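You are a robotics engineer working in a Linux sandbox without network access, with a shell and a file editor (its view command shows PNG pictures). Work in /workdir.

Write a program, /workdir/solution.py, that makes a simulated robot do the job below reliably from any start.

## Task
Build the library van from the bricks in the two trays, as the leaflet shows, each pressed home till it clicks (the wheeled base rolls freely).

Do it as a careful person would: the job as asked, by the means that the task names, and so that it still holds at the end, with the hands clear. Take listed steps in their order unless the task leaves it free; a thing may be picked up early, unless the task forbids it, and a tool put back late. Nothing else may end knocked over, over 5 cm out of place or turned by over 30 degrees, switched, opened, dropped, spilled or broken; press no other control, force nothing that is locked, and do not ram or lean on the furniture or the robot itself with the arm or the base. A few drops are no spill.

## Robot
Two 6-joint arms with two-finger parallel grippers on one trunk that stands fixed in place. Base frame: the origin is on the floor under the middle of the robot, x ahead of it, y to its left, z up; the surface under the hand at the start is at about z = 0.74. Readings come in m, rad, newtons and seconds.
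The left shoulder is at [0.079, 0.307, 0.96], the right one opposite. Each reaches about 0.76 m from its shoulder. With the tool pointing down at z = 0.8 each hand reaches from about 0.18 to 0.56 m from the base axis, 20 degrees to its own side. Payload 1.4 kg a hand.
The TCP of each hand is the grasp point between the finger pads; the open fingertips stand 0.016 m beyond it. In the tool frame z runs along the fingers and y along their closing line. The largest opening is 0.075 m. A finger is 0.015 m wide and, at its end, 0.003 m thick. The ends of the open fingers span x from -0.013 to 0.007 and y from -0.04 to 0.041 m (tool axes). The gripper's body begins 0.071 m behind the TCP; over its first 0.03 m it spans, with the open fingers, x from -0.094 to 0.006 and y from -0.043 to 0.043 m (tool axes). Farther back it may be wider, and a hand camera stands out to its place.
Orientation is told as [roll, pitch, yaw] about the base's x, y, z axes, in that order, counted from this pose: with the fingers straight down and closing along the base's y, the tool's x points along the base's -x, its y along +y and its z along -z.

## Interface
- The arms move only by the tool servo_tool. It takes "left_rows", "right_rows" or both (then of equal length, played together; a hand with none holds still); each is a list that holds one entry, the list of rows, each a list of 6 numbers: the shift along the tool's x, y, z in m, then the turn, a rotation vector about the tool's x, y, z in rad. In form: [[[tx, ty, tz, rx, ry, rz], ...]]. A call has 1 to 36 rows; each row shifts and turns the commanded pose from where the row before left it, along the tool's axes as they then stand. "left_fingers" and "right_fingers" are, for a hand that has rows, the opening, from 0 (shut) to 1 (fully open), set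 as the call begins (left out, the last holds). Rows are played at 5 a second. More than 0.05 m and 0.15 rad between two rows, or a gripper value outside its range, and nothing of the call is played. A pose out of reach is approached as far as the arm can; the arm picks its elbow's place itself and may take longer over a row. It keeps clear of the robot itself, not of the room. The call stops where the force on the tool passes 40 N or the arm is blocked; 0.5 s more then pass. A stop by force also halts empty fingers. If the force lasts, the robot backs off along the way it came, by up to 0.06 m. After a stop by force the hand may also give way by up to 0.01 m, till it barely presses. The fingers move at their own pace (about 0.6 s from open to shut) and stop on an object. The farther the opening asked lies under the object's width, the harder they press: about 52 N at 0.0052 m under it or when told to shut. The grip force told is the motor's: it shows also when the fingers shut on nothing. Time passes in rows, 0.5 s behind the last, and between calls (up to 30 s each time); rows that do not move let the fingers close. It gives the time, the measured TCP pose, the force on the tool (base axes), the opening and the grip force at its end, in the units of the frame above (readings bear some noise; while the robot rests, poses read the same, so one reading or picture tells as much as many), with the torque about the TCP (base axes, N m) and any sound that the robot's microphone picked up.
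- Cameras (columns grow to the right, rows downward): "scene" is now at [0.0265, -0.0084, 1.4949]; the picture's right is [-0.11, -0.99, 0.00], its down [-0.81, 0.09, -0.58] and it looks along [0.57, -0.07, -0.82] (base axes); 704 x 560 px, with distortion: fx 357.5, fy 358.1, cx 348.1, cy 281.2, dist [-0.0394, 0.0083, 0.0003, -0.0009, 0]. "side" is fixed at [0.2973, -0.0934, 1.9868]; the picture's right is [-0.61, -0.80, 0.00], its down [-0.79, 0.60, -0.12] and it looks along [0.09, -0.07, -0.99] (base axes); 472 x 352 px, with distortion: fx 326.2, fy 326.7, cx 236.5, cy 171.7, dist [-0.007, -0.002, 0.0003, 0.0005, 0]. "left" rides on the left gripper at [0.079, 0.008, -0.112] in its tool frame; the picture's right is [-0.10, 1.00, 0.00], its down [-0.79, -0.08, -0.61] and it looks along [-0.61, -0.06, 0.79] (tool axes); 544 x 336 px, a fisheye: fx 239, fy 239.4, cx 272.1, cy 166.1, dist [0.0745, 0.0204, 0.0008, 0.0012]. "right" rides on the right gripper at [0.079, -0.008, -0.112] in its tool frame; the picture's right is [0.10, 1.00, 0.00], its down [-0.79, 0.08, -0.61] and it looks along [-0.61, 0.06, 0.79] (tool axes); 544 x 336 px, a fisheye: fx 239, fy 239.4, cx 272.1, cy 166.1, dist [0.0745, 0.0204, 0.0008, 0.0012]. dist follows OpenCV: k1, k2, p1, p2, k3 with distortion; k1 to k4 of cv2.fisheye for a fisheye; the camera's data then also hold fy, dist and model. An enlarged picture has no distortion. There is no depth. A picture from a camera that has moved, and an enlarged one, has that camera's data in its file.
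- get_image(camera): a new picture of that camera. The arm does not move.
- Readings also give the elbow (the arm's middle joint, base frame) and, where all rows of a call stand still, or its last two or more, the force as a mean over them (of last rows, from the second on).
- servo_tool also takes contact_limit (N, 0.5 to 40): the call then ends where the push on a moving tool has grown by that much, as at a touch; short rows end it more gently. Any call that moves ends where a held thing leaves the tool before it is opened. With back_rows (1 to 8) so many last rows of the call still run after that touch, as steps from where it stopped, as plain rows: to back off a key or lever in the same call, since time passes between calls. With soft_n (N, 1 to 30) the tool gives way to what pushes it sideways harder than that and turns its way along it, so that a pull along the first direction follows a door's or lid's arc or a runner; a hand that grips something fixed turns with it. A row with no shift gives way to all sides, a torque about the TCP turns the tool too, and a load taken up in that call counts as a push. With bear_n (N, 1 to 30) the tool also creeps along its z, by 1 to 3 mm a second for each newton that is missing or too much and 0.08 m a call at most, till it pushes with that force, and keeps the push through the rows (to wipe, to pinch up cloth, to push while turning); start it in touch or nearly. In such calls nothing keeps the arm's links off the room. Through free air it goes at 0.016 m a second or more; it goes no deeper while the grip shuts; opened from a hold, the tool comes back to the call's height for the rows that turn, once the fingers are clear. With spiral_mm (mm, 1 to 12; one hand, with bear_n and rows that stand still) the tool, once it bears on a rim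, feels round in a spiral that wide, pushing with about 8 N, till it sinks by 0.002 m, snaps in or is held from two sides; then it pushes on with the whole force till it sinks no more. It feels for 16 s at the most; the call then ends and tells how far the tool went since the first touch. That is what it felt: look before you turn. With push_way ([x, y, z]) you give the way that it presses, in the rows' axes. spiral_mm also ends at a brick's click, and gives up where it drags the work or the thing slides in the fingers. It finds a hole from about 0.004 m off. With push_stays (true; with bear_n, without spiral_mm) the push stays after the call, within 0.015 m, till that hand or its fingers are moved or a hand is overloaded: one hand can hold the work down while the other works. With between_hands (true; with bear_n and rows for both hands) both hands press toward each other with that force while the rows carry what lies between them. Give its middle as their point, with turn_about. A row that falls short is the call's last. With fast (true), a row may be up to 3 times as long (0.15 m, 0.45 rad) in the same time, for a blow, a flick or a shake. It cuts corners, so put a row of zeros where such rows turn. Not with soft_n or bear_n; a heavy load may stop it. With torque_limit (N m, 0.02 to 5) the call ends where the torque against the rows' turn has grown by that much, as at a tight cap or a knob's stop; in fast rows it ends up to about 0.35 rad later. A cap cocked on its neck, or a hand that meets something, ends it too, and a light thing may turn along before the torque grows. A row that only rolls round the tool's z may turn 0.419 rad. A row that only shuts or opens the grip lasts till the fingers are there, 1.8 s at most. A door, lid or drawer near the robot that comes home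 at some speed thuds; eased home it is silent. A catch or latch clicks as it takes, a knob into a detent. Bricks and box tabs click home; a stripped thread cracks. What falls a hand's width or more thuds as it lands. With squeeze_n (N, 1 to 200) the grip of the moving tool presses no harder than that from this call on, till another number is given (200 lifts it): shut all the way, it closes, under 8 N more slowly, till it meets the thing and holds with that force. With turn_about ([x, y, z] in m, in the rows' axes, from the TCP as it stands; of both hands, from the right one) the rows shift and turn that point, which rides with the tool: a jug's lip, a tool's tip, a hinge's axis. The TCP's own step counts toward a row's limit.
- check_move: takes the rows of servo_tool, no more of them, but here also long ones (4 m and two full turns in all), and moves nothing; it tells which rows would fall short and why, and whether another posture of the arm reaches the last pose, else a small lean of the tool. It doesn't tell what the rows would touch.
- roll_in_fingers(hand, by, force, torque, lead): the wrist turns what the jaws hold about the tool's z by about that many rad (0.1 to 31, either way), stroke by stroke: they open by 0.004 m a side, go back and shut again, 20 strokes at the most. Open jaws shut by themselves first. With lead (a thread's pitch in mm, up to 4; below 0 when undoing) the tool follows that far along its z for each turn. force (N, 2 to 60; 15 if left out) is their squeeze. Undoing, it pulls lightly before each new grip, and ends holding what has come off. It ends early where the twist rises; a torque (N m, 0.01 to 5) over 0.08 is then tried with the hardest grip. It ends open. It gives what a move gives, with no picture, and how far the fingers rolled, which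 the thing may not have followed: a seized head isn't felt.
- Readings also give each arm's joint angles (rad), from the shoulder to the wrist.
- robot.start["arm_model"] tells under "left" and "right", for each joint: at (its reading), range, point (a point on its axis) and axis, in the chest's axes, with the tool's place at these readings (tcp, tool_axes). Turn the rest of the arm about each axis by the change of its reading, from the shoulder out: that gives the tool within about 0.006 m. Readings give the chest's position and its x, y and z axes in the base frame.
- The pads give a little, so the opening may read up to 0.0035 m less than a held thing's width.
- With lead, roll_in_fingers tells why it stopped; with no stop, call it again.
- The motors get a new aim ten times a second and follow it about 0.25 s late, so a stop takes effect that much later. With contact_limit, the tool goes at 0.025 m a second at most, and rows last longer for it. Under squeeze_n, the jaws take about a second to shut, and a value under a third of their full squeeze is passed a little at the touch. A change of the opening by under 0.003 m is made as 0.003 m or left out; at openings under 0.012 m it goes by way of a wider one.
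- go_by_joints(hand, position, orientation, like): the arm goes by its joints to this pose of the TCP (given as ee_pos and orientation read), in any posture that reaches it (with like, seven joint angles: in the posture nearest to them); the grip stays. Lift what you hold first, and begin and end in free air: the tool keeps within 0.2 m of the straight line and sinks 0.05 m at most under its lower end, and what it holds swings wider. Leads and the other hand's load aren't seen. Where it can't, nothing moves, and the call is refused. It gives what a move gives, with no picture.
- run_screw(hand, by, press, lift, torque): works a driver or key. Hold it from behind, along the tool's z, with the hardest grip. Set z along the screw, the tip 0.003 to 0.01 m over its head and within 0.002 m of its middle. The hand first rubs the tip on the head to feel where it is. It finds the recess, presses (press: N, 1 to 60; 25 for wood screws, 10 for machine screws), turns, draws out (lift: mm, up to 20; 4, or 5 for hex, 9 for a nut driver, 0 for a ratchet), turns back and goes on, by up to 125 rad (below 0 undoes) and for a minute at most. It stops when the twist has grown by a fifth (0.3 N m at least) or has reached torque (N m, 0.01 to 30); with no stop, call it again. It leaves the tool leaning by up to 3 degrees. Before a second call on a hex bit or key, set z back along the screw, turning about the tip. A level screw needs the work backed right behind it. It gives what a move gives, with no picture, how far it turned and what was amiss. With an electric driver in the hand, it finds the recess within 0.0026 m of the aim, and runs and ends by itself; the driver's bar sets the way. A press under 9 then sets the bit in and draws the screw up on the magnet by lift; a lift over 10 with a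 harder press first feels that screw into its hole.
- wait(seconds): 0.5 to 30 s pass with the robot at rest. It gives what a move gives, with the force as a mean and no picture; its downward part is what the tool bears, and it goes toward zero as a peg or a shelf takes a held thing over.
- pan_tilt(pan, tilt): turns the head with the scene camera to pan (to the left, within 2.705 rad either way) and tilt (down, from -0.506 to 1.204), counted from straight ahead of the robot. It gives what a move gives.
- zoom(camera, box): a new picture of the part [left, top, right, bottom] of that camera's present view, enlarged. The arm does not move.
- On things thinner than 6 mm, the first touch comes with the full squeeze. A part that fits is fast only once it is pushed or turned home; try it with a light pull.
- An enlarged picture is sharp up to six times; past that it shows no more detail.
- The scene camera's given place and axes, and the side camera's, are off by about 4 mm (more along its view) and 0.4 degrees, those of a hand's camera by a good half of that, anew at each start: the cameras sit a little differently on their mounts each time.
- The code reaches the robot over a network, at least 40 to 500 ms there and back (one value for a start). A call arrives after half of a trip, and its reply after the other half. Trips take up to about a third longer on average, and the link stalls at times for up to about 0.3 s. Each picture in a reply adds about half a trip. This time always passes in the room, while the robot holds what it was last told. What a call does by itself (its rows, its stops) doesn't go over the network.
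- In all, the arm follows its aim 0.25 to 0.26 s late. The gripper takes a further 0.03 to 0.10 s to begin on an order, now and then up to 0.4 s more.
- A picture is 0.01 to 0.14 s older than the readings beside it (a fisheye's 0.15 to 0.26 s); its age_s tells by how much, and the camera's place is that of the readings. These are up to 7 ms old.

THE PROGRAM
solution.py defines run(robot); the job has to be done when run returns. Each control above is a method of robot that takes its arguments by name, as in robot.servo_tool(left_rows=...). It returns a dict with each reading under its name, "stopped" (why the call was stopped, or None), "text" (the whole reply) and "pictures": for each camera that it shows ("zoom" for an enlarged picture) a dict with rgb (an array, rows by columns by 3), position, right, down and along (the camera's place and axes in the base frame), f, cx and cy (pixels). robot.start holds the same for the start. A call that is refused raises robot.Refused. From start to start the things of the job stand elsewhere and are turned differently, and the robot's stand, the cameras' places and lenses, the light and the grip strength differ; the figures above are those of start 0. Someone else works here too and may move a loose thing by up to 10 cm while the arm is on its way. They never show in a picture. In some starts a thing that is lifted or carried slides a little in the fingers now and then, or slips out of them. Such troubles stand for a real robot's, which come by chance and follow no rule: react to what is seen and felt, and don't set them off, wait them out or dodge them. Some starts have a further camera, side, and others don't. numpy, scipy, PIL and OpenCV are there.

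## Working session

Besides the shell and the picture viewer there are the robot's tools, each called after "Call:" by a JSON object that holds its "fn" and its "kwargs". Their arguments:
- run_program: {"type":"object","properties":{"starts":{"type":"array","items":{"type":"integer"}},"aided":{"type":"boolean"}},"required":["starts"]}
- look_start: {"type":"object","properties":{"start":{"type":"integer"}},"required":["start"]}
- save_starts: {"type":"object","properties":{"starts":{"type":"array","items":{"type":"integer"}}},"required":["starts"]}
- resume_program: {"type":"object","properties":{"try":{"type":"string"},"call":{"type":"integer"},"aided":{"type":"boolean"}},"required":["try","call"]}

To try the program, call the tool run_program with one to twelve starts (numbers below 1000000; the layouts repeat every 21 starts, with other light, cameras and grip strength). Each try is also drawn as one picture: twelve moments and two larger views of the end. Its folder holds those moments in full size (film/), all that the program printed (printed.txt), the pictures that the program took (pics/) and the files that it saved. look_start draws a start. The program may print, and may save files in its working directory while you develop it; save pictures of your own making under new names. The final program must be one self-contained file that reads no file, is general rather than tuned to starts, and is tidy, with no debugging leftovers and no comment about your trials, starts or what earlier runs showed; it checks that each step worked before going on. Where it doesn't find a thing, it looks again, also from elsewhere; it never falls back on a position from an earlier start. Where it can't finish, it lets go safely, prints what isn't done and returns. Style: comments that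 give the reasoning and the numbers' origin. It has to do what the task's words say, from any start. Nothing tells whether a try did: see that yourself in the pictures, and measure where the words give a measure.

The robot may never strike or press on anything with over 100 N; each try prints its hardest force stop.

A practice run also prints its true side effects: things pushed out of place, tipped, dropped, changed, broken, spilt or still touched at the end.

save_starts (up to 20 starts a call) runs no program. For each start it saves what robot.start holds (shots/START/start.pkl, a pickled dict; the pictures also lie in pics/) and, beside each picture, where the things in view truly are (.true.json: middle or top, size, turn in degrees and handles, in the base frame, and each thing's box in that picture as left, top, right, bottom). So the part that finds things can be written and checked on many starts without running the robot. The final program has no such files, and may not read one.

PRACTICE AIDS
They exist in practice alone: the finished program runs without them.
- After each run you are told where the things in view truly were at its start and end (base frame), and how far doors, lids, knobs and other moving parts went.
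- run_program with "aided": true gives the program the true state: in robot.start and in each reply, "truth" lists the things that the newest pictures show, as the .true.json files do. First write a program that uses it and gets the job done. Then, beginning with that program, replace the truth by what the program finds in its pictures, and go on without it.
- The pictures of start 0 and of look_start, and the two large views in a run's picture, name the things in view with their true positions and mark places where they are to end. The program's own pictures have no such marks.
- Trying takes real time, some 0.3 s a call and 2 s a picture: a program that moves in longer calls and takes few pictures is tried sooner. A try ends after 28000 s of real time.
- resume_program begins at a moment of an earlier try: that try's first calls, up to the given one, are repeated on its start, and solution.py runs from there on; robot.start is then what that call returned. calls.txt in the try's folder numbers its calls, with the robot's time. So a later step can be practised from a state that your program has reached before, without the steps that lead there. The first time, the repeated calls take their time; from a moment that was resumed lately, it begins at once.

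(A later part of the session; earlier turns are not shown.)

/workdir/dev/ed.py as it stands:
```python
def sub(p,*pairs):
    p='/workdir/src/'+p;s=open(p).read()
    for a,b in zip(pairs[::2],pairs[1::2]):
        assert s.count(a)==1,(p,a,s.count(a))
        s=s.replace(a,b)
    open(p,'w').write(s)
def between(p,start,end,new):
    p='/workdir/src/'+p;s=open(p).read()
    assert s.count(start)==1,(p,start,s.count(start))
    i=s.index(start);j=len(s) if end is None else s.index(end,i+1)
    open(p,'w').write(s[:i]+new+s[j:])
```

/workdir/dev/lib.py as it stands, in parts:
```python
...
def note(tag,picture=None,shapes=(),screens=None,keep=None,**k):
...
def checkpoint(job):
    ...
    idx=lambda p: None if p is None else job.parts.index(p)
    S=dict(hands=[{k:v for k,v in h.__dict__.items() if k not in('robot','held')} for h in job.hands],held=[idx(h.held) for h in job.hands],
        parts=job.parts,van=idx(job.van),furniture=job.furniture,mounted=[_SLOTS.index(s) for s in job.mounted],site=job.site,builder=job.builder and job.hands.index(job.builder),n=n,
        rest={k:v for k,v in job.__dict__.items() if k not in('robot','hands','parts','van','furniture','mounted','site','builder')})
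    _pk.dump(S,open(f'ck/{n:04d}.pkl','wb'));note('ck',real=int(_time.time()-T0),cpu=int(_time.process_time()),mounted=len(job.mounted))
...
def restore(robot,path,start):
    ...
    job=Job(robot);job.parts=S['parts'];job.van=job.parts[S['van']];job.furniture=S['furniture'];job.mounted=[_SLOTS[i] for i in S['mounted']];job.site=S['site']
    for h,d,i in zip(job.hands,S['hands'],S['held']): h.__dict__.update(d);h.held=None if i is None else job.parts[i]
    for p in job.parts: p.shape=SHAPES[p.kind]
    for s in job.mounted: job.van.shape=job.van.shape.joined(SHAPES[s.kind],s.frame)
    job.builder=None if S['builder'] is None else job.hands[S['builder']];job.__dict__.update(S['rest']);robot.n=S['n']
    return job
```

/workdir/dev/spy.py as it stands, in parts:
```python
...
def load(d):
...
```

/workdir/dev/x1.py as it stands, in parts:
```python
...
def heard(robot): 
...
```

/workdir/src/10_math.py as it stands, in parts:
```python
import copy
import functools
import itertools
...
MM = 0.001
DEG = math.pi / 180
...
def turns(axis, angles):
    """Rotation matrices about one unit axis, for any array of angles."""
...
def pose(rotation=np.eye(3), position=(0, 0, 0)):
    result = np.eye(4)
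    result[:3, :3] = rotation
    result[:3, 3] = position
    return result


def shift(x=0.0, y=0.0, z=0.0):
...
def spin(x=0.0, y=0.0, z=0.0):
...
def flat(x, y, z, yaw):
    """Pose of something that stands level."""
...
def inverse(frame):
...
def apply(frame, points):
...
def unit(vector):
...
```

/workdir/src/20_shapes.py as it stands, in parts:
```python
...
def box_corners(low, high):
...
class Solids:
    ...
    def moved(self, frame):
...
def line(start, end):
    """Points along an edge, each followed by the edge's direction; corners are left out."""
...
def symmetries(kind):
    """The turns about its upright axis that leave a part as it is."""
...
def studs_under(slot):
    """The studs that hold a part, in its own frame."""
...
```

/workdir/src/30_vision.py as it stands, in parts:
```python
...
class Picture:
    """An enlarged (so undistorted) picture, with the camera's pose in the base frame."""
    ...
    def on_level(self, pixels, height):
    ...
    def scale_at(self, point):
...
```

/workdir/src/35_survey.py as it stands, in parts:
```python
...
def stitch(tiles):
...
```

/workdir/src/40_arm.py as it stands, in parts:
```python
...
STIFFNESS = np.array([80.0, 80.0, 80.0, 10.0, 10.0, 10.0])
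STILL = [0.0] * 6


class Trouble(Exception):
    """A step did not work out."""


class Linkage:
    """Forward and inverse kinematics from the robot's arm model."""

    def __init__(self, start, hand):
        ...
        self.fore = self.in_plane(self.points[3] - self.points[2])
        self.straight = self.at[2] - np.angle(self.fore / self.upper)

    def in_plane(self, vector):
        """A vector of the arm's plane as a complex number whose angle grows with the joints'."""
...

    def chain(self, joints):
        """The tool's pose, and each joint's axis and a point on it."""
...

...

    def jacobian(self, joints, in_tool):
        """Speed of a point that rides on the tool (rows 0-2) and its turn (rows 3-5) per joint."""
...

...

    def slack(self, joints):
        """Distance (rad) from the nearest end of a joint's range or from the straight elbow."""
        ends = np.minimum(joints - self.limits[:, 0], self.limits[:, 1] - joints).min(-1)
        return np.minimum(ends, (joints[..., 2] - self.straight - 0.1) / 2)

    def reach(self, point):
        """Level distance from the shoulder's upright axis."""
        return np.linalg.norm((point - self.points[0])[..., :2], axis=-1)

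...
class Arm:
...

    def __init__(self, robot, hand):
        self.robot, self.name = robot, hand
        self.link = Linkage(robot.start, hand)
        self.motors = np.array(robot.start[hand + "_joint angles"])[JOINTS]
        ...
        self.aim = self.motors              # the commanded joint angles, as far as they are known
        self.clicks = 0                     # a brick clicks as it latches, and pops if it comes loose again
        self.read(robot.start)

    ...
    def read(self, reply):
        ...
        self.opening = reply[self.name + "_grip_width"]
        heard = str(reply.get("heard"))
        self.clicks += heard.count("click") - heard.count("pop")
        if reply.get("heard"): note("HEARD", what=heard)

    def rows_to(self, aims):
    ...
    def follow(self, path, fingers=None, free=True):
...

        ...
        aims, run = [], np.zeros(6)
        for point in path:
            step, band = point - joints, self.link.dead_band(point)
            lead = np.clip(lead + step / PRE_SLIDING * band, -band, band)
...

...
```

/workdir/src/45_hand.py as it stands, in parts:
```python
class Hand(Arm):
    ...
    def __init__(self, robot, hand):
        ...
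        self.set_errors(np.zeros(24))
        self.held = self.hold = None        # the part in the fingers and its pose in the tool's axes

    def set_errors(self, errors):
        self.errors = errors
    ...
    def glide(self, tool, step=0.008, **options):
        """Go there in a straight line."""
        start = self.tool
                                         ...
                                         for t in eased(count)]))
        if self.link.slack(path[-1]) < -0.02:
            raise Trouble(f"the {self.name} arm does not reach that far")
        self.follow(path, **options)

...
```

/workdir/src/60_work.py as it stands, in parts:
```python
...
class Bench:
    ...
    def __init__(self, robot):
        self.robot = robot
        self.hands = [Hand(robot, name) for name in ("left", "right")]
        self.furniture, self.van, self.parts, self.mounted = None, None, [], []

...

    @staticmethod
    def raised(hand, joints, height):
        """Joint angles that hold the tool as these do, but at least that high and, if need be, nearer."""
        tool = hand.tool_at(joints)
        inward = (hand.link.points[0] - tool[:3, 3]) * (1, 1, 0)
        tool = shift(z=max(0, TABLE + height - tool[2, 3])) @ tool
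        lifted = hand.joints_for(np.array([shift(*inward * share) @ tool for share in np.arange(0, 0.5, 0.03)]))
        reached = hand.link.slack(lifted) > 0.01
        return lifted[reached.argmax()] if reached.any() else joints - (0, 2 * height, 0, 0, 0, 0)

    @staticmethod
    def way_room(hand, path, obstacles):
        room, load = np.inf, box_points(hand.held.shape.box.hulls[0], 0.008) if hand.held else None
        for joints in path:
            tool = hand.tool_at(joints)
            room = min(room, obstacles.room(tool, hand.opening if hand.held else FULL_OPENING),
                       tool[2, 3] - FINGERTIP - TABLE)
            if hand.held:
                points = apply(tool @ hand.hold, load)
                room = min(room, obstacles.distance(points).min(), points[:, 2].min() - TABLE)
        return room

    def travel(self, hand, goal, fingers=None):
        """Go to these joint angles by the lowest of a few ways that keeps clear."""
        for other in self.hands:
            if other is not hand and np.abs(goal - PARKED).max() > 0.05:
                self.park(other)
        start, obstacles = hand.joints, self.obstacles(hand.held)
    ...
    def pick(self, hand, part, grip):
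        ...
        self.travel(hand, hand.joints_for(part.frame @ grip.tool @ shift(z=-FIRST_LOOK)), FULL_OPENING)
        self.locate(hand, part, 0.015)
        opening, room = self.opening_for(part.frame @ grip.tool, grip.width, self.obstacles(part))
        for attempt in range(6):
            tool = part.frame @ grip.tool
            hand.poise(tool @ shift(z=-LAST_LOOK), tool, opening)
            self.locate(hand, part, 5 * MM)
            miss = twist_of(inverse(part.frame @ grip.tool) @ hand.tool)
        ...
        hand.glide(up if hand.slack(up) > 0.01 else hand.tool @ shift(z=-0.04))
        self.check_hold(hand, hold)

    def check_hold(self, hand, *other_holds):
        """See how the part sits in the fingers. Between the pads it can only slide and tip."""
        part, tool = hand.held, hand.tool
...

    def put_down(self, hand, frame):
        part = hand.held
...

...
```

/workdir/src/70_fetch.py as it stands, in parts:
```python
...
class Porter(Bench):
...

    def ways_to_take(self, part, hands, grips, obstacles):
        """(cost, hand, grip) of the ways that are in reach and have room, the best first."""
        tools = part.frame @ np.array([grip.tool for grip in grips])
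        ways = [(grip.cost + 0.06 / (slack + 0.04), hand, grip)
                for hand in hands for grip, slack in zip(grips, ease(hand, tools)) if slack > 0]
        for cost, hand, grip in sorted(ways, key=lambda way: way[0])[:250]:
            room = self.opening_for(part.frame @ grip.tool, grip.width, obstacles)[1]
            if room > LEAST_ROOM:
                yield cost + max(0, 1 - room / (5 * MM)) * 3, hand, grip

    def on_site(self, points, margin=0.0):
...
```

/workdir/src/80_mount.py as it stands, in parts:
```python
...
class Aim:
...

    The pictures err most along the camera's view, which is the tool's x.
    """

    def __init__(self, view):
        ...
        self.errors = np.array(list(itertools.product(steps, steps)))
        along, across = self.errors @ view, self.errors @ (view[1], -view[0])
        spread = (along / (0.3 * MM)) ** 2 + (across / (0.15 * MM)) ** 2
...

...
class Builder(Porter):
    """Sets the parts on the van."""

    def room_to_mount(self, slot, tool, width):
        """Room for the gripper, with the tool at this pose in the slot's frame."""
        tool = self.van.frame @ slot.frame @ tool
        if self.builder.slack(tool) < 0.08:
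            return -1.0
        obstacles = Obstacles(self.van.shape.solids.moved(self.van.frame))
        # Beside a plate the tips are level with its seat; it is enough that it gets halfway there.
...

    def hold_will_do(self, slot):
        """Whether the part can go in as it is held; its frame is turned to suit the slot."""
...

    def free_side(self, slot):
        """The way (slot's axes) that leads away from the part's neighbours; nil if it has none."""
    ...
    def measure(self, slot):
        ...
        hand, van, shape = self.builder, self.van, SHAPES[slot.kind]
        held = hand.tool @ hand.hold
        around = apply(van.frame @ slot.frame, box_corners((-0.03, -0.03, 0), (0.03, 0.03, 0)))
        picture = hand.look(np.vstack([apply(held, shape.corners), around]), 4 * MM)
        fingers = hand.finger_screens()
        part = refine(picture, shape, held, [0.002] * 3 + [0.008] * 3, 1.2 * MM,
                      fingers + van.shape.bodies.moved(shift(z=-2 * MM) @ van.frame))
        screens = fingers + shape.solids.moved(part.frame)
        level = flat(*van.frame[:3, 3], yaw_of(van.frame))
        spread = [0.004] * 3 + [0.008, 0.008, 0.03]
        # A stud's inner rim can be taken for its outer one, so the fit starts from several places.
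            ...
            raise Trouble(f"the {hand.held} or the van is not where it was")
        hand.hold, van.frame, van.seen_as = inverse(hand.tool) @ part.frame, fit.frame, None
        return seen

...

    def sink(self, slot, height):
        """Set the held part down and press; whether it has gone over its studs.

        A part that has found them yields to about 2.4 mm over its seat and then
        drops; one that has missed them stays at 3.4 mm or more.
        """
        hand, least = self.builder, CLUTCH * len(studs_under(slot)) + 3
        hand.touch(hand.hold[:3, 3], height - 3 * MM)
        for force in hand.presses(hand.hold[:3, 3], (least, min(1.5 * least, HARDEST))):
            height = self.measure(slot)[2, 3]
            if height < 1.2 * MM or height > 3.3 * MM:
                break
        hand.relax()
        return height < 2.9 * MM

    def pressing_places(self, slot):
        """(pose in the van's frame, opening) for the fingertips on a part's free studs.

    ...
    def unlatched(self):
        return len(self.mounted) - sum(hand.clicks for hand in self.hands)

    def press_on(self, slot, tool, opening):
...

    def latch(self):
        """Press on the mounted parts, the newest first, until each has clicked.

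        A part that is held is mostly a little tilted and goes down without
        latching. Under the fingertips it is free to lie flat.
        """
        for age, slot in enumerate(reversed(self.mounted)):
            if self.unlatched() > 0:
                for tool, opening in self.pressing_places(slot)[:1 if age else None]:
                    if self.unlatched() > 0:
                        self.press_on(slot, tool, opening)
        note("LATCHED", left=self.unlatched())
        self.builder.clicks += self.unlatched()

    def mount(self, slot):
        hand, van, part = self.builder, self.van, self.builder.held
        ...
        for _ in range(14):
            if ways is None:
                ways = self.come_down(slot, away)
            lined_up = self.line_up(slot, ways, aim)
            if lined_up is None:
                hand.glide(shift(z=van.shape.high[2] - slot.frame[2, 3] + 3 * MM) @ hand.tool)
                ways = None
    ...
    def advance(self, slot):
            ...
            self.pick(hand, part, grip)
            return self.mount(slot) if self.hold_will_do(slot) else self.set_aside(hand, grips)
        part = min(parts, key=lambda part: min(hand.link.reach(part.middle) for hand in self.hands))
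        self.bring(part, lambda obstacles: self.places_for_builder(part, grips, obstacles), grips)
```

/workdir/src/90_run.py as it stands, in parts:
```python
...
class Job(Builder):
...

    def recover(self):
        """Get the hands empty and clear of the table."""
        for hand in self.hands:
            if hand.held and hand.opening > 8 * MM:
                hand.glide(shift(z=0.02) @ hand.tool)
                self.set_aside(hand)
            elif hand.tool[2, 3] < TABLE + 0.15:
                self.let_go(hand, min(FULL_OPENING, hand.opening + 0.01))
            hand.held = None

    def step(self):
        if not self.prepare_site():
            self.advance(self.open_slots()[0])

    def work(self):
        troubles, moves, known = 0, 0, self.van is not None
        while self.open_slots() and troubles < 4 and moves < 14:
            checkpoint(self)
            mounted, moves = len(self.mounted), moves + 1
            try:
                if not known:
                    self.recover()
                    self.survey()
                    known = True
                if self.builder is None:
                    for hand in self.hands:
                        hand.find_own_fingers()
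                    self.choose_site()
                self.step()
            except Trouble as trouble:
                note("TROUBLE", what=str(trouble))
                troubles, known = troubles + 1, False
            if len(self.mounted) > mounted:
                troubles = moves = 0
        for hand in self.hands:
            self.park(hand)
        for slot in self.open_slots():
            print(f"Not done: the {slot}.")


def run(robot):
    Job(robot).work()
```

```bash
cd /workdir/dev && cat > e20.py <<'E'
from ed import *
sub('10_math.py','''    result = np.eye(4)
    result[:3, :3] = rotation
    result[:3, 3] = position
    return result
''','''    result = np.zeros(np.shape(rotation)[:-2] + (4, 4))
    result[..., :3, :3], result[..., :3, 3], result[..., 3, 3] = rotation, position, 1
    return result
''','import copy\n','import collections\nimport copy\n')
sub('40_arm.py','''STILL = [0.0] * 6

''','''
# check_move shows where the arm would meet the robot itself: when it swings inward
# or folds its elbow past these angles, and when the camera, the back of the
# gripper or the fingertips (tool's axes) come too near the trunk's upper corner.
INMOST_SWING, TIGHTEST_ELBOW = 1.26, 2.61
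OUTERMOST = np.array([(0.1, 0, -0.11, 1), (-0.09, 0, -0.07, 1), (0, 0, FINGERTIP, 1)]).T
TRUNK, TRUNK_MARGIN = np.array([[0.16], [0.4], [0.76]]), 0.067

''','''    """A step did not work out."""
''','''    """A step did not work out."""


class Rethink(Trouble):
    """A closer look has shown that a plan won't do; all is still where it is thought to be."""
''','''        self.straight = self.at[2] - np.angle(self.fore / self.upper)
''','''        self.straight = self.at[2] - np.angle(self.fore / self.upper)
        self.limits[0, 1], self.limits[2] = INMOST_SWING, (self.straight + 0.05, TIGHTEST_ELBOW)
''','''    def __init__(self, robot, hand):
        self.robot, self.name = robot, hand
''','''    def __init__(self, robot, hand, sounds):
        self.robot, self.name, self.sounds = robot, hand, sounds
''','''        self.clicks = 0                     # a brick clicks as it latches, and pops if it comes loose again
''','','''        heard = str(reply.get("heard"))
        self.clicks += heard.count("click") - heard.count("pop")
        if reply.get("heard"): note("HEARD", what=heard)
''','''        for sound in ("click", "pop"):
            self.sounds[sound] += str(reply.get("heard")).count(sound)
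        if reply.get("heard"): note("HEARD", what=str(reply.get("heard")))
''','''        for point in path:
            step, band''','''        for point in np.clip(path, *self.link.limits.T):
            step, band''')
between('40_arm.py','    def chain(self, joints):','    def jacobian','''    def stages(self, joints):
        """How these joint angles (one set or many) move each link, from the trunk to the tool."""
        frames = [np.eye(4)]
        for axis, point, angle in zip(self.axes, self.points, np.moveaxis(joints - self.at, -1, 0)):
            rotation = turns(axis, angle)
            frames.append(frames[-1] @ pose(rotation, point - rotation @ point))
        return frames

    def forward(self, joints):
        return self.stages(joints)[-1] @ self.tool

    def chain(self, joints):
        """The tool's pose, and each joint's axis and a point on it."""
        *frames, last = self.stages(joints)
        return (last @ self.tool, np.array([frame[:3, :3] @ axis for frame, axis in zip(frames, self.axes)]),
                np.array([apply(frame, point) for frame, point in zip(frames, self.points)]))

''')
between('40_arm.py','    def slack(self, joints):','    def reach','''    def slack(self, joints):
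        """About how far (rad) the arm is from the end of a joint's range, from being stretched, or from the trunk."""
        ends = np.minimum(joints - self.limits[:, 0], self.limits[:, 1] - joints).min(-1)
        beyond = np.maximum(np.abs(self.forward(joints)[..., :3, :] @ OUTERMOST) - TRUNK, 0)
        trunk = 4 * (np.linalg.norm(beyond, axis=-2).min(-1) - TRUNK_MARGIN)
        return np.min([ends, (joints[..., 2] - self.straight - 0.1) / 2, trunk], 0)

''')
sub('45_hand.py','''    def __init__(self, robot, hand):
        super().__init__(robot, hand)
''','''    def __init__(self, robot, hand, sounds):
        super().__init__(robot, hand, sounds)
''','''        """Go there in a straight line."""''','''        """Go there in a straight line, as far as the arm reaches."""''','''        if self.link.slack(path[-1]) < -0.02:
            raise Trouble(f"the {self.name} arm does not reach that far")
''','','''            raise Trouble(f"the {self.name} arm does not reach that far")
        ways''','''            raise Rethink(f"the {self.name} arm does not reach that far")
        ways''')
sub('60_work.py','''        self.hands = [Hand(robot, name) for name in ("left", "right")]
''','''        self.sounds = collections.Counter()     # a brick clicks as it latches, and pops if it comes loose again
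        self.hands = [Hand(robot, name, self.sounds) for name in ("left", "right")]
        self.failures = []                      # (hand, tool's pose) of the grips that have gone wrong
''','''        self.locate(hand, part, 0.015)
        opening, room = self.opening_for(part.frame @ grip.tool, grip.width, self.obstacles(part))
''','''        self.locate(hand, part, 0.015)
        opening, room = self.opening_for(part.frame @ grip.tool, grip.width, self.obstacles(part))
        self.failures.append((hand, part.frame @ grip.tool))
        if room < LEAST_ROOM - MM or hand.slack(part.frame @ grip.tool) < 0.03:
            raise Rethink(f"the {part} has to be taken in another way")
''','''        self.check_hold(hand, hold)

''','''        self.check_hold(hand, hold)
        self.failures.pop()

''')
sub('70_fetch.py','''            if room > LEAST_ROOM:
                yield cost + max(0, 1 - room / (5 * MM)) * 3, hand, grip
''','''            if room > LEAST_ROOM:
                yield cost + max(0, 1 - room / (5 * MM)) * 3, hand, grip
''','''        ways = [(grip.cost + 0.06 / (slack + 0.04), hand, grip)
                for hand in hands for grip, slack in zip(grips, ease(hand, tools)) if slack > 0]
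''','''        ways = [(grip.cost + 0.06 / (slack + 0.04) + 4 * failed, hand, grip) for hand in hands
                for grip, slack, failed in zip(grips, ease(hand, tools), self.times_failed(hand, tools)) if slack > 0]
''','''    def ways_to_take(self''','''    def times_failed(self, hand, tools):
        """For each of these poses, how many grips within 20 mm and 12 degrees of it have gone wrong."""
        return sum((np.abs(tools - tool) < pose(np.full((3, 3), 0.2), [0.02] * 3) + MM).all((1, 2))
                   for other, tool in self.failures if other is hand) + np.zeros(len(tools))

    def ways_to_take(self''')
sub('80_mount.py','''    The pictures err most along the camera's view, which is the tool's x.
    """
''','''    The pictures err most along the camera's view, which is the tool's x: parts
    that sit on their studs read 0.25 mm off that way on average.
    """
''','''along, across = self.errors @ view, self''','''along, across = self.errors @ view + 0.25 * MM, self''',
'''    """Sets the parts on the van."""

''','''    """Sets the parts on the van."""

    def __init__(self, robot):
        super().__init__(robot)
        self.latched = (0, 0)   # how many of the mounted parts had clicked when so many pops had been heard
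        self.owed = 0           # clicks that no pressing has brought about so far

''','''        held = hand.tool @ hand.hold
        around = apply(van.frame @ slot.frame, box_corners((-0.03, -0.03, 0), (0.03, 0.03, 0)))
        picture = hand.look(np.vstack([apply(held, shape.corners), around]), 4 * MM)
        fingers = hand.finger_screens()
        part = refine(picture, shape, held, [0.002] * 3 + [0.008] * 3, 1.2 * MM,
                      fingers + van.shape.bodies.moved(shift(z=-2 * MM) @ van.frame))
''','''        around = apply(van.frame @ slot.frame, box_corners((-0.03, -0.03, 0), (0.03, 0.03, 0)))
        picture = hand.look(np.vstack([apply(hand.tool @ hand.hold, shape.corners), around]), 4 * MM)
        fingers = hand.finger_screens()
        screens = fingers + van.shape.bodies.moved(shift(z=-2 * MM) @ van.frame)
        part = refine(picture, shape, hand.tool @ hand.hold, [0.002] * 3 + [0.008] * 3, 1.2 * MM, screens)
        if part.score < 0.7 * hand.hold_score:      # it may have slid in the fingers
            part = max(part, self.fit_held(hand, picture, screens), key=lambda fit: fit.score)
''','''        hand.hold, van.frame, van.seen_as = inverse(hand.tool) @ part.frame, fit.frame, None
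''','''        hand.hold, hand.hold_score = inverse(hand.tool) @ part.frame, part.score
        van.frame, van.seen_as = fit.frame, None
''')
between('60_work.py','    def check_hold','    def put_down','''    @staticmethod
    def fit_held(hand, picture, screens, *other_holds):
        """Search for the part in the fingers. Between the pads it can only slide and tip."""
        shape, tool = hand.held.shape, hand.tool
        middle = apply(hand.hold, shape.middle)
        sight = unit((middle - hand.mount[:3, 3]) * (1, 0, 1))
        tipped = [shift(*middle + sight * depth * MM) @ spin(y=tip * DEG) @ shift(*-middle) @ hand.hold
                  for depth in (-10, -5, 0, 5, 10) for tip in (-20, -10, 0, 10, 20)]
        guesses = [tool @ hold for hold in (hand.hold, *other_holds)]
        guesses += [match for _, match in search(picture, shape, list(tool @ tipped), 0.012, screens, lying=False)[:4]]
        spread = [0.004] * 3 + [0.06] * 3
        fit = max((refine(picture, shape, guess, spread, 3 * MM, screens) for guess in guesses),
                  key=lambda fit: fit.score)
        return refine(picture, shape, fit.frame, spread, 1.2 * MM, screens)

    def check_hold(self, hand, *other_holds):
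        """See how the part sits in the fingers."""
        part, screens = hand.held, hand.finger_screens()
        picture = hand.look(apply(hand.tool @ hand.hold, part.shape.corners), 8 * MM)
        fit = self.fit_held(hand, picture, screens, *other_holds)
        note("hold", score=fit.score, miss=inverse(hand.tool @ hand.hold) @ fit.frame, picture=picture, opening=hand.opening,
             shapes=[(part.shape, fit.frame)], screens=screens, hold=hand.hold, keep=(part.kind, hand.tool))
        if fit.score < 0.2:
            raise Trouble(f"the {part} does not sit in the fingers as it should")
        hand.hold, hand.hold_score = inverse(hand.tool) @ fit.frame, fit.score

''')
sub('45_hand.py','''        self.held = self.hold = None        # the part in the fingers and its pose in the tool's axes
''','''        self.held = self.hold = None        # the part in the fingers and its pose in the tool's axes
        self.hold_score = 0.0               # how well the last picture agreed with that
''')
between('80_mount.py','    def sink(self','    def pressing_places','''    def sink(self, slot, height):
        """Set the held part down and press; whether it has gone over its studs.

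        A part that has found them yields to about 2.4 mm over its seat and then
        drops; one that has missed them stays at about 4 mm. Small parts can read
        a millimetre low, so only the drop counts while there is force to spare.
        """
        hand, least, clicks = self.builder, CLUTCH * len(studs_under(slot)) + 3, self.sounds["click"]
        hand.touch(hand.hold[:3, 3], height - 3 * MM)
        for force in hand.presses(hand.hold[:3, 3], sorted({min(least * more, HARDEST) for more in (1, 1.5, 2.2)})):
            height = self.measure(slot)[2, 3]
            if height < 1.2 * MM or height > 3.3 * MM or self.sounds["click"] > clicks:
                break
        hand.relax()
        return height < (2.8 if force == HARDEST else 1.8) * MM or self.sounds["click"] > clicks and not self.owed

''')
sub('80_mount.py','''        return len(self.mounted) - sum(hand.clicks for hand in self.hands)
''','''        return len(self.mounted) - self.sounds["click"] + self.sounds["pop"] - self.owed
''')
between('80_mount.py','    def latch(self','    def mount(self','''    def latch(self):
        """Press on the parts that may be unlatched, the newest first, until each has clicked.

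        A part that is held is mostly a little tilted and goes down without
        latching. Under the fingertips it is free to lie flat.
        """
        for attempt, index in itertools.product(range(5), reversed(range(len(self.mounted)))):
            count, pops = self.latched
            if self.unlatched() > 0 and (index >= count or self.sounds["pop"] > pops):
                for tool, opening in self.pressing_places(self.mounted[index])[attempt:attempt + 1]:
                    self.press_on(self.mounted[index], tool, opening)
        note("LATCHED", left=self.unlatched())
        self.latched, self.owed = (len(self.mounted), self.sounds["pop"]), self.owed + self.unlatched()

''')
sub('80_mount.py','''            if ways is None:
                ways = self.come_down(slot, away)
''','''            if ways is None:
                if not self.hold_will_do(slot, hand.hold):
                    raise Trouble(f"the {part} has slid too far in the fingers")
                ways = self.come_down(slot, away)
''','''            return self.mount(slot) if self.hold_will_do(slot) else self.set_aside(hand, grips)
''','''            # The part's frame is turned to suit the slot, as far as that leaves the part as it is.
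            holds = [hold for hold in hand.hold @ symmetries(slot.kind) if self.hold_will_do(slot, hold)]
            if not holds:
                return self.set_aside(hand, grips)
            hand.hold = max(holds, key=lambda hold: self.merit(slot, hold))
            return self.mount(slot)
''')
between('80_mount.py','    def hold_will_do','    def free_side','''    def hold_will_do(self, slot, hold):
        """Whether the part can go in as it is held."""
        room = self.room_to_mount(slot, inverse(hold), self.builder.opening + MM)
        return room > 0.5 * MM and -hold[2, 2] > math.cos(8 * DEG)

    def merit(self, slot, hold):
        """Room counts first, up to 4 mm; then the joints' slack."""
        room = self.room_to_mount(slot, inverse(hold), self.builder.opening + MM)
        return min(room / MM, 4) + self.builder.slack(self.van.frame @ slot.frame @ inverse(hold))

''')
between('90_run.py','    def recover','def run(robot)','''    def recover(self):
        """Get the hands empty and clear of the table."""
        for hand in self.hands:
            if hand.held and hand.opening > 8 * MM:
                hand.glide(shift(z=0.03) @ hand.tool)
                self.set_aside(hand)
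            elif hand.tool[2, 3] < TABLE + 0.2:
                self.let_go(hand, min(FULL_OPENING, hand.opening + 0.01))
            hand.held = None

    def listen(self):
        """A part under strain can pop out of its latch some 15 s later, so the last ones get time for that."""
        self.park(self.builder)
        self.builder.read(self.robot.wait(seconds=30))
        if self.owed:
            self.latched, self.owed = (0, 0), 0
        return self.unlatched() <= 0

    def step(self):
        """The next move; True once there is nothing more to do."""
        if self.builder is None:
            for hand in self.hands:
                hand.find_own_fingers()
            self.choose_site()
        if self.prepare_site():
            return False
        if self.unlatched() > 0:
            self.latch()
        elif self.open_slots():
            self.advance(self.open_slots()[0])
        else:
            return self.listen()
        return False

    def work(self):
        troubles, moves, known, done = 0, 0, self.van is not None, False
        while not done and troubles < 6 and moves < (30 if self.open_slots() else 6):
            checkpoint(self)
            mounted, moves = len(self.mounted), moves + 1
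            try:
                if not known:
                    self.recover()
                    self.survey()
                    known = True
                done = self.step()
            except Trouble as trouble:
                note("TROUBLE", what=str(trouble))
                if not isinstance(trouble, Rethink) or any(hand.held for hand in self.hands):
                    troubles, known = troubles + 1, False
            if len(self.mounted) > mounted:
                troubles = moves = 0
        for hand in self.hands:
            self.park(hand)
        for slot in self.open_slots():
            print(f"Not done: the {slot}.")


''')
E
python e20.py && python - <<'E'
import re
p='/workdir/dev/lib.py';s=open(p).read()
s=s.replace("""hands=[{k:v for k,v in h.__dict__.items() if k not in('robot','held')} for h in job.hands]""","""hands=[{k:v for k,v in h.__dict__.items() if k not in('robot','held','sounds','link')} for h in job.hands]""")
s=s.replace("""if k not in('robot','hands','parts','van','furniture','mounted','site','builder')})""","""if k not in('robot','hands','parts','van','furniture','mounted','site','builder','failures')})""")
s=s.replace("""h.__dict__.update(d);""","""d.pop('link',0);h.__dict__.update(d);""")
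s=s.replace("""robot.n=S['n']
""","""robot.n=S['n']
    if 'sounds' not in S['rest']: job.sounds['click']=len(job.mounted);job.latched=(len(job.mounted),0)
    for h in job.hands: h.sounds=job.sounds
""")
open(p,'w').write(s)
E
cd /workdir && python dev/go.py 99 025_start3 970 && ls runs/025_start3/ck | tail -8 && python -c "
import sys;sys.path.insert(0,'dev')
from lib import *
import pickle,time
class R: pass
r=R();j=restore(r,'runs/025_start3/ck/0970.pkl',3)
h=j.hands[0];t=time.time();print(h.slack(np.array([h.tool]*15000))[:2],time.time()-t);t=time.time();[h.tool for _ in range(100)];print((time.time()-t)/100)
print(j.times_failed(h,np.array([h.tool]*3)));j.failures.append((h,h.tool));print(j.times_failed(h,np.array([h.tool,shift(x=.03)@h.tool,h.tool@spin(z=.15),h.tool@spin(z=.3)])))
for p in j.parts: print(p,p.middle)
print(j.builder.name)
"
```

```text
0811.pkl
0879.pkl
0897.pkl
0915.pkl
0970.pkl
0989.pkl
1025.pkl
1026.pkl
[0.238 0.238] 0.04221343994140625
0.0001827549934387207
[0. 0. 0.]
[1. 0. 1. 0.]
black base [ 0.364 -0.128  0.786]
orange round 1x1 [0.311 0.09  0.752]
yellow slope 2x2 [0.565 0.136 0.752]
yellow slope 2x2 [0.502 0.187 0.758]
teal plate 2x4 [0.265 0.186 0.745]
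teal plate 2x4 [0.542 0.486 0.745]
white plate 3x4 [0.409 0.23  0.751]
right
```

Call:
{"fn": "resume_program", "kwargs": {"try": "025_start3", "call": 970}}

```text
start 3: the program ran to its end; ended at 2269 s after 365 calls; force stops 0; side effects: none; picture: runs/027_start3/film.png
truly, at the start (base frame, m): black wheeled base middle [0.51, 0.001, 0.758], turned -91.0 degrees; teal two-by-four brick middle [0.285, -0.397, 0.752], turned -103.0 degrees; teal two-by-four brick middle [0.576, -0.271, 0.758], turned 135.0 degrees; teal two-by-four brick middle [0.382, -0.026, 0.752], turned 30.0 degrees; teal two-by-four sloped brick middle [0.495, -0.118, 0.752], turned 162.0 degrees; red one-by-two brick middle [0.573, 0.391, 0.758], turned -9.0 degrees; yellow one-by-two brick middle [0.51, 0.373, 0.758], turned -24.0 degrees; blue one-by-two brick middle [0.617, 0.083, 0.752], turned 75.0 degrees; green one-by-two brick middle [0.387, 0.041, 0.752], turned 15.0 degrees; purple one-by-two brick middle [0.575, -0.423, 0.758], turned -24.0 degrees; orange one-by-two brick middle [0.341, 0.36, 0.758], turned -35.0 degrees; white one-by-two window frame middle [0.313, -0.005, 0.761], turned 120.0 degrees; white one-by-two window frame middle [0.28, -0.173, 0.761], turned -123.0 degrees; white one-by-four window frame middle [0.609, -0.068, 0.761], turned -17.0 degrees; white one-by-four window frame middle [0.468, -0.313, 0.767], turned -58.0 degrees; teal two-by-four building plate middle [0.544, 0.492, 0.745], turned -149.0 degrees
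truly, at the end (base frame, m): black wheeled base middle [0.37, -0.136, 0.758], turned -58.0 degrees; teal two-by-four brick middle [0.373, -0.172, 0.784], turned -58.0 degrees; teal two-by-four brick middle [0.362, -0.123, 0.784], turned 32.0 degrees; teal two-by-four brick middle [0.401, -0.155, 0.784], turned -58.0 degrees; teal two-by-four sloped brick middle [0.345, -0.096, 0.784], turned 122.0 degrees; red one-by-two brick middle [0.391, -0.17, 0.803], turned 32.0 degrees; yellow one-by-two brick middle [0.383, -0.157, 0.803], turned 32.0 degrees; blue one-by-two brick middle [0.374, -0.143, 0.803], turned 32.0 degrees; green one-by-two brick middle [0.391, -0.17, 0.822], turned -148.0 degrees; purple one-by-two brick middle [0.383, -0.157, 0.822], turned -148.0 degrees; orange one-by-two brick middle [0.374, -0.143, 0.822], turned -148.0 degrees; white one-by-two window frame middle [0.341, -0.135, 0.812], turned 122.0 degrees; white one-by-two window frame middle [0.382, -0.11, 0.813], turned 122.0 degrees; white one-by-four window frame middle [0.349, -0.102, 0.813], turned -148.0 degrees; white one-by-four window frame middle [0.4, -0.184, 0.813], turned -148.0 degrees; teal two-by-four building plate middle [0.401, -0.155, 0.835], turned -58.0 degrees
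Not done: the orange round 1x1 at (1.5, -0.5).
```

```bash
cd /workdir && python dev/pr.py runs/027_start3 | cut -c1-260; grep -E "PICK|PUT|SURVEY" runs/027_start3/notes.txt | cut -c1-140
```

```text
== runs/027_start3
996 teal plate 2x4(-2, 1): 18N(-0.0 -0.4 -0.2) |1017 F *C 20N =0
1077 teal plate 2x4(-2, -1): *C 18N(0.1 -0.2 -0.3) |1102 =0
1133 white plate 3x4(1.5, 0): 25N(-0.3 -1.3 -2.7) |1150 F *C 28N =0
   !! 1166 TROUBLE what=the yellow slope 2x2 is not where it was
1208 yellow slope 2x2(-3, 0): *C 16N(-0.3 0.0 -0.3) |1225 =0
1253 yellow slope 2x2(-1, 0): *C 14N(-0.0 -0.2 -0.2) |1284 =0
   !! 1287 TROUBLE what=no orange round 1x1 is to be seen
   !! 1299 TROUBLE what=no orange round 1x1 is to be seen
   !! 1308 TROUBLE what=no orange round 1x1 is to be seen
   !! 1317 TROUBLE what=no orange round 1x1 is to be seen
   !! 1326 TROUBLE what=no orange round 1x1 is to be seen
   !! 1335 TROUBLE what=no orange round 1x1 is to be seen
970 PICK hand=left part=teal plate 2x4 cost=0 reach=0.235
979 PUT hand=left part=teal plate 2x4 at=[307.0 15.0 740.0 0.0 0.0 150.0]
985 PICK hand=right part=teal plate 2x4 cost=2.53 reach=0.399
1032 PICK hand=left part=teal plate 2x4 cost=0 reach=0.516
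1044 PUT hand=left part=teal plate 2x4 at=[307.0 15.0 740.0 -0.0 -0.0 -165.0]
1051 PICK hand=right part=teal plate 2x4 cost=2.85 reach=0.401
1060 PUT hand=right part=teal plate 2x4 at=[412.0 -285.0 746.0 0.0 0.0 15.0]
1067 PICK hand=right part=teal plate 2x4 cost=2.85 reach=0.351
1105 PICK hand=left part=white plate 3x4 cost=0 reach=0.356
1118 PUT hand=left part=white plate 3x4 at=[307.0 15.0 740.0 0.0 0.0 150.0]
1124 PICK hand=right part=white plate 3x4 cost=2 reach=0.399
1163 PICK hand=left part=yellow slope 2x2 cost=0 reach=0.456
1178 SURVEY found=3 wanted=4
1178 PICK hand=left part=yellow slope 2x2 cost=0 reach=0.379
1190 PUT hand=left part=yellow slope 2x2 at=[307.0 0.0 740.0 -0.0 -0.0 -135.0]
1197 PICK hand=right part=yellow slope 2x2 cost=0.15 reach=0.387
1228 PICK hand=left part=yellow slope 2x2 cost=0 reach=0.531
1237 PUT hand=left part=yellow slope 2x2 at=[307.0 0.0 740.0 -0.0 -0.0 -135.0]
1244 PICK hand=right part=yellow slope 2x2 cost=0.15 reach=0.387
1299 SURVEY found=1 wanted=2
1308 SURVEY found=1 wanted=2
1317 SURVEY found=1 wanted=2
1326 SURVEY found=1 wanted=2
1335 SURVEY found=1 wanted=2
```

View /workdir/runs/027_start3/film.png

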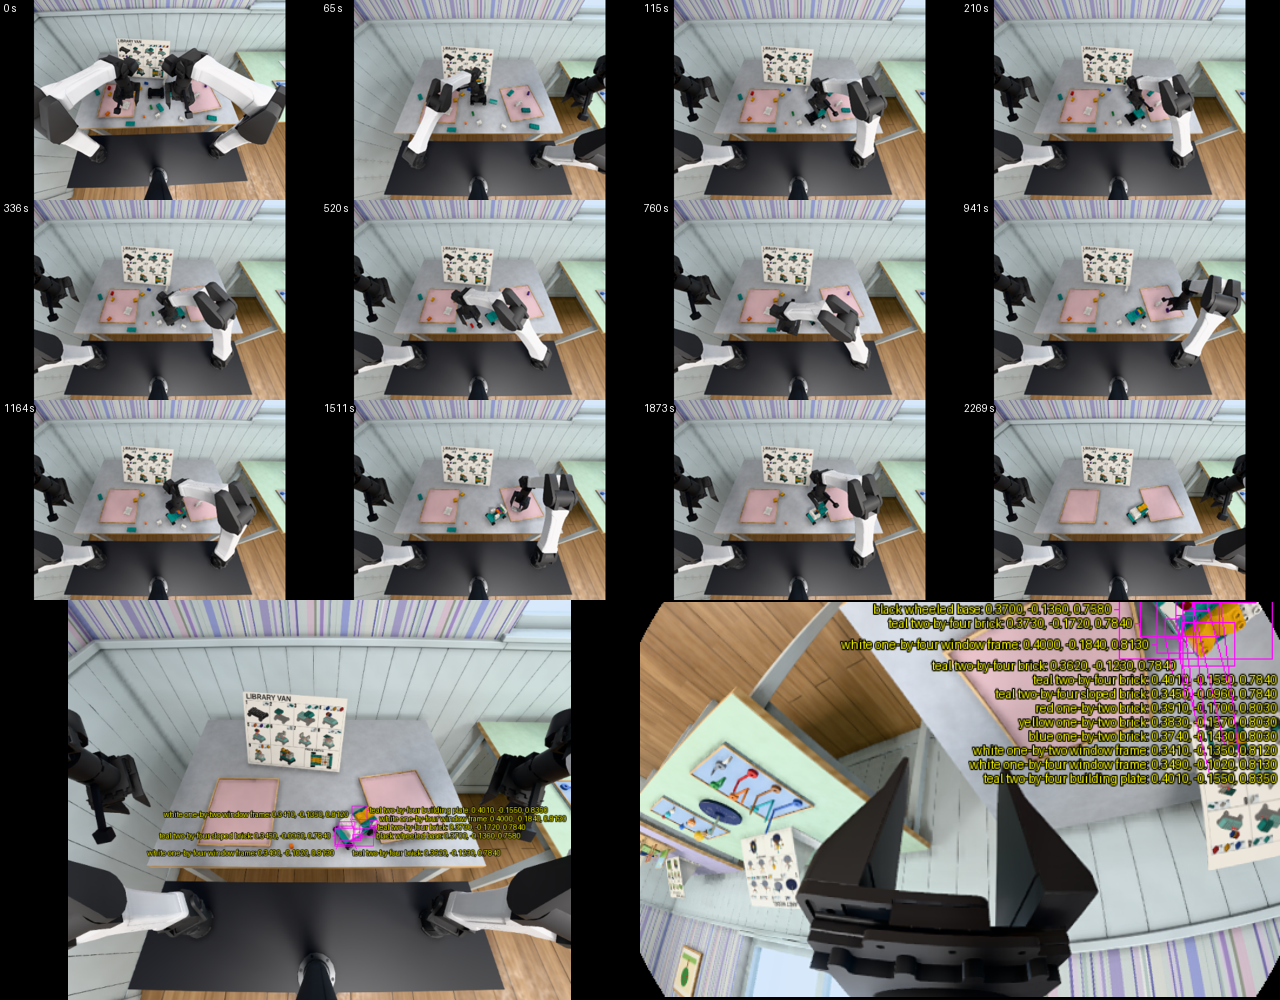

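```bash
cd /workdir && awk '/MOUNT slot=white plate/{f=1} f&&/hold|measure|MISS|SEATED|land/{print} /SEATED/&&f{exit}' runs/027_start3/notes.txt | cut -c1-150; python - <<'E'
import cv2,numpy as np
d='/workdir/runs/027_start3/fits/'
import os;print([f for f in sorted(os.listdir(d)) if '1130'<f<'1180'])
a=cv2.imread(d+'1299.jpg');print(a.shape)
cv2.imwrite('/workdir/dev/m1.png',a[500:1100,600:1900])
E
```

```text
1135 hold score=0.434 miss=[0.0 -0.0 -0.1 0.0 0.0 0.0] opening=0.0628 hold=[-0.7 0.1 18.0 -127.4 -127.1 -0.5]
1138 measure seen=[-4.8 -5.4 20.1 -1.1 1.7 -0.8] scores=[0.432 0.401] van=[-1.6 -0.8 1.0 -0.1 0.0 -0.1] force=[-0.9 -0.7 -0.7]
1140 measure seen=[-4.9 -5.3 8.7 -1.1 2.0 -0.8] scores=[0.459 0.459] van=[0.2 -0.4 0.4 -0.0 -0.0 0.0] force=[-1 -0.4 0.5]
1140   land at at=[-3.1 -5.1 3.8 -1.0 1.1 -0.8] promise=2.99e-22
1142 measure seen=[-1.0 -1.2 9.6 0.0 1.0 0.2] scores=[0.439 0.468] van=[-0.1 -0.0 -0.1 0.0 0.1 -0.1] force=[-0.5 -0.2 -0.4]
1142   land at at=[1.1 -1.0 3.8 0.2 0.0 0.2] promise=0.00151
1144 measure seen=[-2.1 -0.4 9.8 0.3 1.3 0.2] scores=[0.444 0.49] van=[0.1 0.3 0.0 0.0 -0.0 -0.0] force=[-1.7 -1.8 -1.8]
1144   land at at=[0.1 -0.1 3.8 0.4 0.3 0.2] promise=0.904
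1147 measure seen=[-0.3 -1.3 -2.7 0.1 -1.0 0.1] scores=[0.453 0.207] van=[-2.1 4.6 -1.4 0.2 0.1 0.2] force=[-0.2 -0.1 25.4]
1150 measure seen=[-0.1 -0.1 0.2 0.1 -0.2 -0.1] scores=[0.453 0.485] van=[1.1 -3.0 -0.1 0.1 0.0 0.2] force=[-1.1 -0.9 1.5]
1150 SEATED seen=[-0.1 -0.1 0.2 0.1 -0.2 -0.1] spot=[0.0741 -0.0723] view=[0.00267 1]
['1133.jpg', '1135.jpg', '1136.jpg', '1138.jpg', '1140.jpg', '1142.jpg', '1144.jpg', '1147.jpg', '1150.jpg', '1153.jpg', '1155.jpg', '1157.jpg', '1166.jpg', '1178.jpg']
(1028, 2487, 3)
```

View /workdir/dev/m1.png

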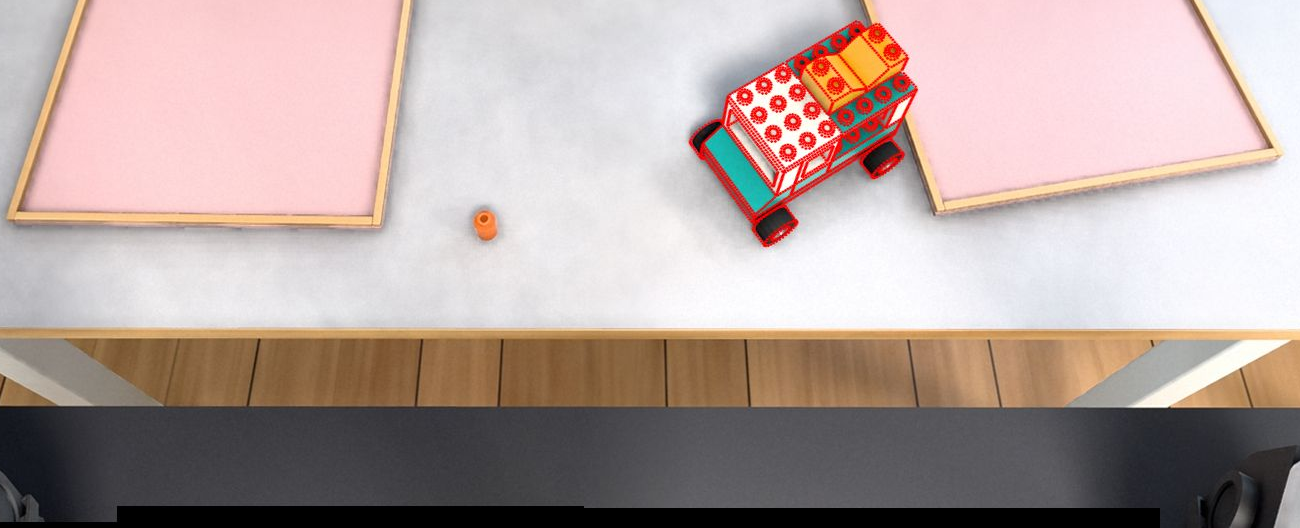

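```bash
cd /workdir/dev && cat > t6.py <<'E'
from t2 import *
d='/workdir/runs/027_start3'
L=load(d);fs=sorted([f for f in os.listdir(d+'/pics') if f.endswith('zoom.png')],key=lambda f:int(f.split('_')[0]))
ns=[i for i,x in enumerate(L) if x[0]=='zoom'];print(len(fs),len(ns))
Z=[]
for n,f in list(zip(ns,fs[-len(ns):]))[-8:]:
    z=dict(L[n][2]['pictures']['zoom']);z['rgb']=cv2.imread(f'{d}/pics/{f}')[:,:,::-1].copy();Z.append(z)
S=pickle.load(open(d+'/ck/1326.pkl','rb'));fu=S['furniture']
P=Picture(stitch(Z));O=Overview(P,fu)
x,y,_=cv2.split(P.on_level(np.dstack(np.meshgrid(*(np.arange(n, dtype=np.float32) for n in P.size))),TABLE))
grey=table_grey(P.smooth[O.open & (x > 0.32) & (x < 0.66) & (np.abs(y) < 0.45)][::50]);print(grey)
h,s,v=hue_saturation_value(P.smooth,grey)
c=np.s_[705:745:3,1070:1102:3]
print(h[c].round());print(s[c].round(2));print(O.colours['orange'][700:750,1065:1105].sum(),O.open[725,1085])
sc=P.scale_at(P.on_level((1085,725),TABLE));print(sc,110*(MM*sc)**2)
for p in O.candidates([Part('orange','round 1x1')]): print(p.middle,p.evidence,p.score)
for p in matches_near(P,O.colours['orange'],[Part('orange','round 1x1')],np.array((1085,725)),.03,fu): print(p.middle,p.evidence,p.score)
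E
python t6.py
```

```text
166 165
[218.473 217.612 220.345]
[[ 15.  12. 351. 341.  11. 351.  11.  17.  17.  18.  24.]
 [  7.  10. 353. 346.   8.  13.  12.   8. 348.  20.  25.]
 [356.  15.   9.  17.  18.  19.  19.  18.  12.  25.  21.]
 [353.  11.  20.  21.  22.  22.  22.  21.  18.  13.  19.]
 [345.  16.  22.  23.  23.  23.  23.  22.  19.  18.  15.]
 [  1.  20.  23.  23.  22.  22.  23.  22.  20.  17.  21.]
 [  8.  19.  23.  23.  22.  22.  23.  22.  20.  17.  13.]
 [ 21.  19.  22.  23.  22.  22.  23.  22.  19.  17.  21.]
 [ 26.  17.  19.  21.  22.  22.  22.  21.  19.  17.  20.]
 [ 23.  20.  16.  19.  21.  21.  21.  21.  20.  17.  16.]
 [ 22.  17.  16.  17.  20.  21.  21.  21.  19.  18.  17.]
 [ 19.  23.  17.  17.  19.  21.  21.  20.  17.  18.  18.]
 [ 19.  20.  24.  19.  18.  18.  17.  15.  17.  18.  21.]
 [ 19.  25.  24.  17.  18.  19.  16.  15.  19.  20.  26.]]
[[0.02 0.01 0.01 0.01 0.01 0.01 0.02 0.01 0.02 0.02 0.02]
 [0.01 0.01 0.02 0.02 0.05 0.07 0.05 0.02 0.02 0.02 0.02]
 [0.   0.02 0.07 0.31 0.53 0.6  0.49 0.23 0.04 0.02 0.03]
 [0.01 0.06 0.46 0.68 0.7  0.74 0.7  0.63 0.26 0.03 0.03]
 [0.01 0.27 0.75 0.71 0.93 0.96 0.74 0.73 0.52 0.08 0.03]
 [0.03 0.43 0.83 0.72 0.94 0.93 0.66 0.72 0.6  0.13 0.03]
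 [0.03 0.41 0.84 0.75 0.69 0.65 0.69 0.76 0.6  0.19 0.04]
 [0.03 0.25 0.74 0.81 0.8  0.78 0.79 0.75 0.59 0.27 0.05]
 [0.03 0.11 0.49 0.72 0.76 0.77 0.72 0.68 0.61 0.33 0.06]
 [0.04 0.07 0.31 0.61 0.7  0.73 0.73 0.71 0.65 0.31 0.05]
 [0.04 0.05 0.17 0.52 0.68 0.73 0.74 0.73 0.58 0.16 0.04]
 [0.04 0.05 0.07 0.25 0.58 0.7  0.7  0.55 0.22 0.05 0.04]
 [0.04 0.05 0.05 0.06 0.14 0.22 0.19 0.09 0.04 0.04 0.04]
 [0.04 0.04 0.05 0.05 0.05 0.04 0.04 0.04 0.04 0.04 0.04]]
294 True
1387.404168404335 211.7379359156297
[0.311 0.09  0.752] 3.908284361755289 0.40222780705351935
```

```bash
cd /workdir/dev && cat util.py | head -30; cat > t7.py <<'E'
from lib import *
import pickle,json,glob,os,time
os.chdir('/workdir')
KIND={'two-by-four brick':'brick 2x4','two-by-four sloped brick':'slope 2x4','one-by-two brick':'brick 1x2','one-by-two window frame':'window 1x2','one-by-four window frame':'window 1x4','two-by-four building plate':'plate 2x4','wheeled base':'base'}
def things(s):
    th={}
    for f in glob.glob(f'shots/{s}/pics/*.true.json'):
        for t in json.load(open(f))['things']: th[(t['name'],tuple(t['centre']))]=t
    return list(th.values())
if __name__=='__main__':
    print({t['name'] for s in range(20) for t in things(s)});print(things(8)[0]);print([len(things(s)) for s in range(20)])
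E
python t7.py
```

```text
import glob,json,os
from lib import *
import lib
from spy import load
from mont import mont
def picdata(png):
    d=json.load(open(png[:-4]+'.json'));d['rgb']=cv2.imread(png)[:,:,::-1].copy();return d
def draw(pic,items,screens=None,im=None,up=1):
    im=cv2.resize(pic.rgb[:,:,::-1].copy(),None,fx=up,fy=up,interpolation=cv2.INTER_CUBIC) if im is None else im
    for k,(shape,frame) in enumerate(items):
        e=visible_edges(pic,shape,frame,screens)
        for u in pic.project(apply(frame,e[:,:3]))[0]:
            cv2.circle(im,(int(((u[0]+.5)*up-.5)*16),int(((u[1]+.5)*up-.5)*16)),14,[(0,0,255),(255,0,255),(255,100,0)][k%3],-1,cv2.LINE_AA,4)
    return im
def txt(im,s,p=(4,16),c=(0,0,0)):
    cv2.putText(im,s,p,0,.5,(255,255,255),3,cv2.LINE_AA);cv2.putText(im,s,p,0,.5,c,1,cv2.LINE_AA);return im
def ts(T): 
    t=twist_of(T);return np.r_[t[:3]*1e3,t[3:]/DEG].round(2)
{'white one-by-four window frame', 'teal two-by-four brick', 'orange one-by-two brick', 'yellow one-by-two brick', 'teal two-by-four building plate', 'teal two-by-four sloped brick', 'blue one-by-two brick', 'green one-by-two brick', 'white one-by-two window frame', 'red one-by-two brick', 'purple one-by-two brick', 'black wheeled base'}
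{'name': 'black wheeled base', 'centre': [0.58, 0.006, 0.758], 'size': [0.128, 0.09, 0.036], 'yaw': 165.0, 'tilt': 0, 'foot_top_z': [0.74, 0.776], 'box': [90, 208, 127, 251]}
[16, 16, 16, 16, 16, 16, 16, 16, 16, 16, 16, 16, 16, 16, 16, 16, 16, 16, 16, 16]
```

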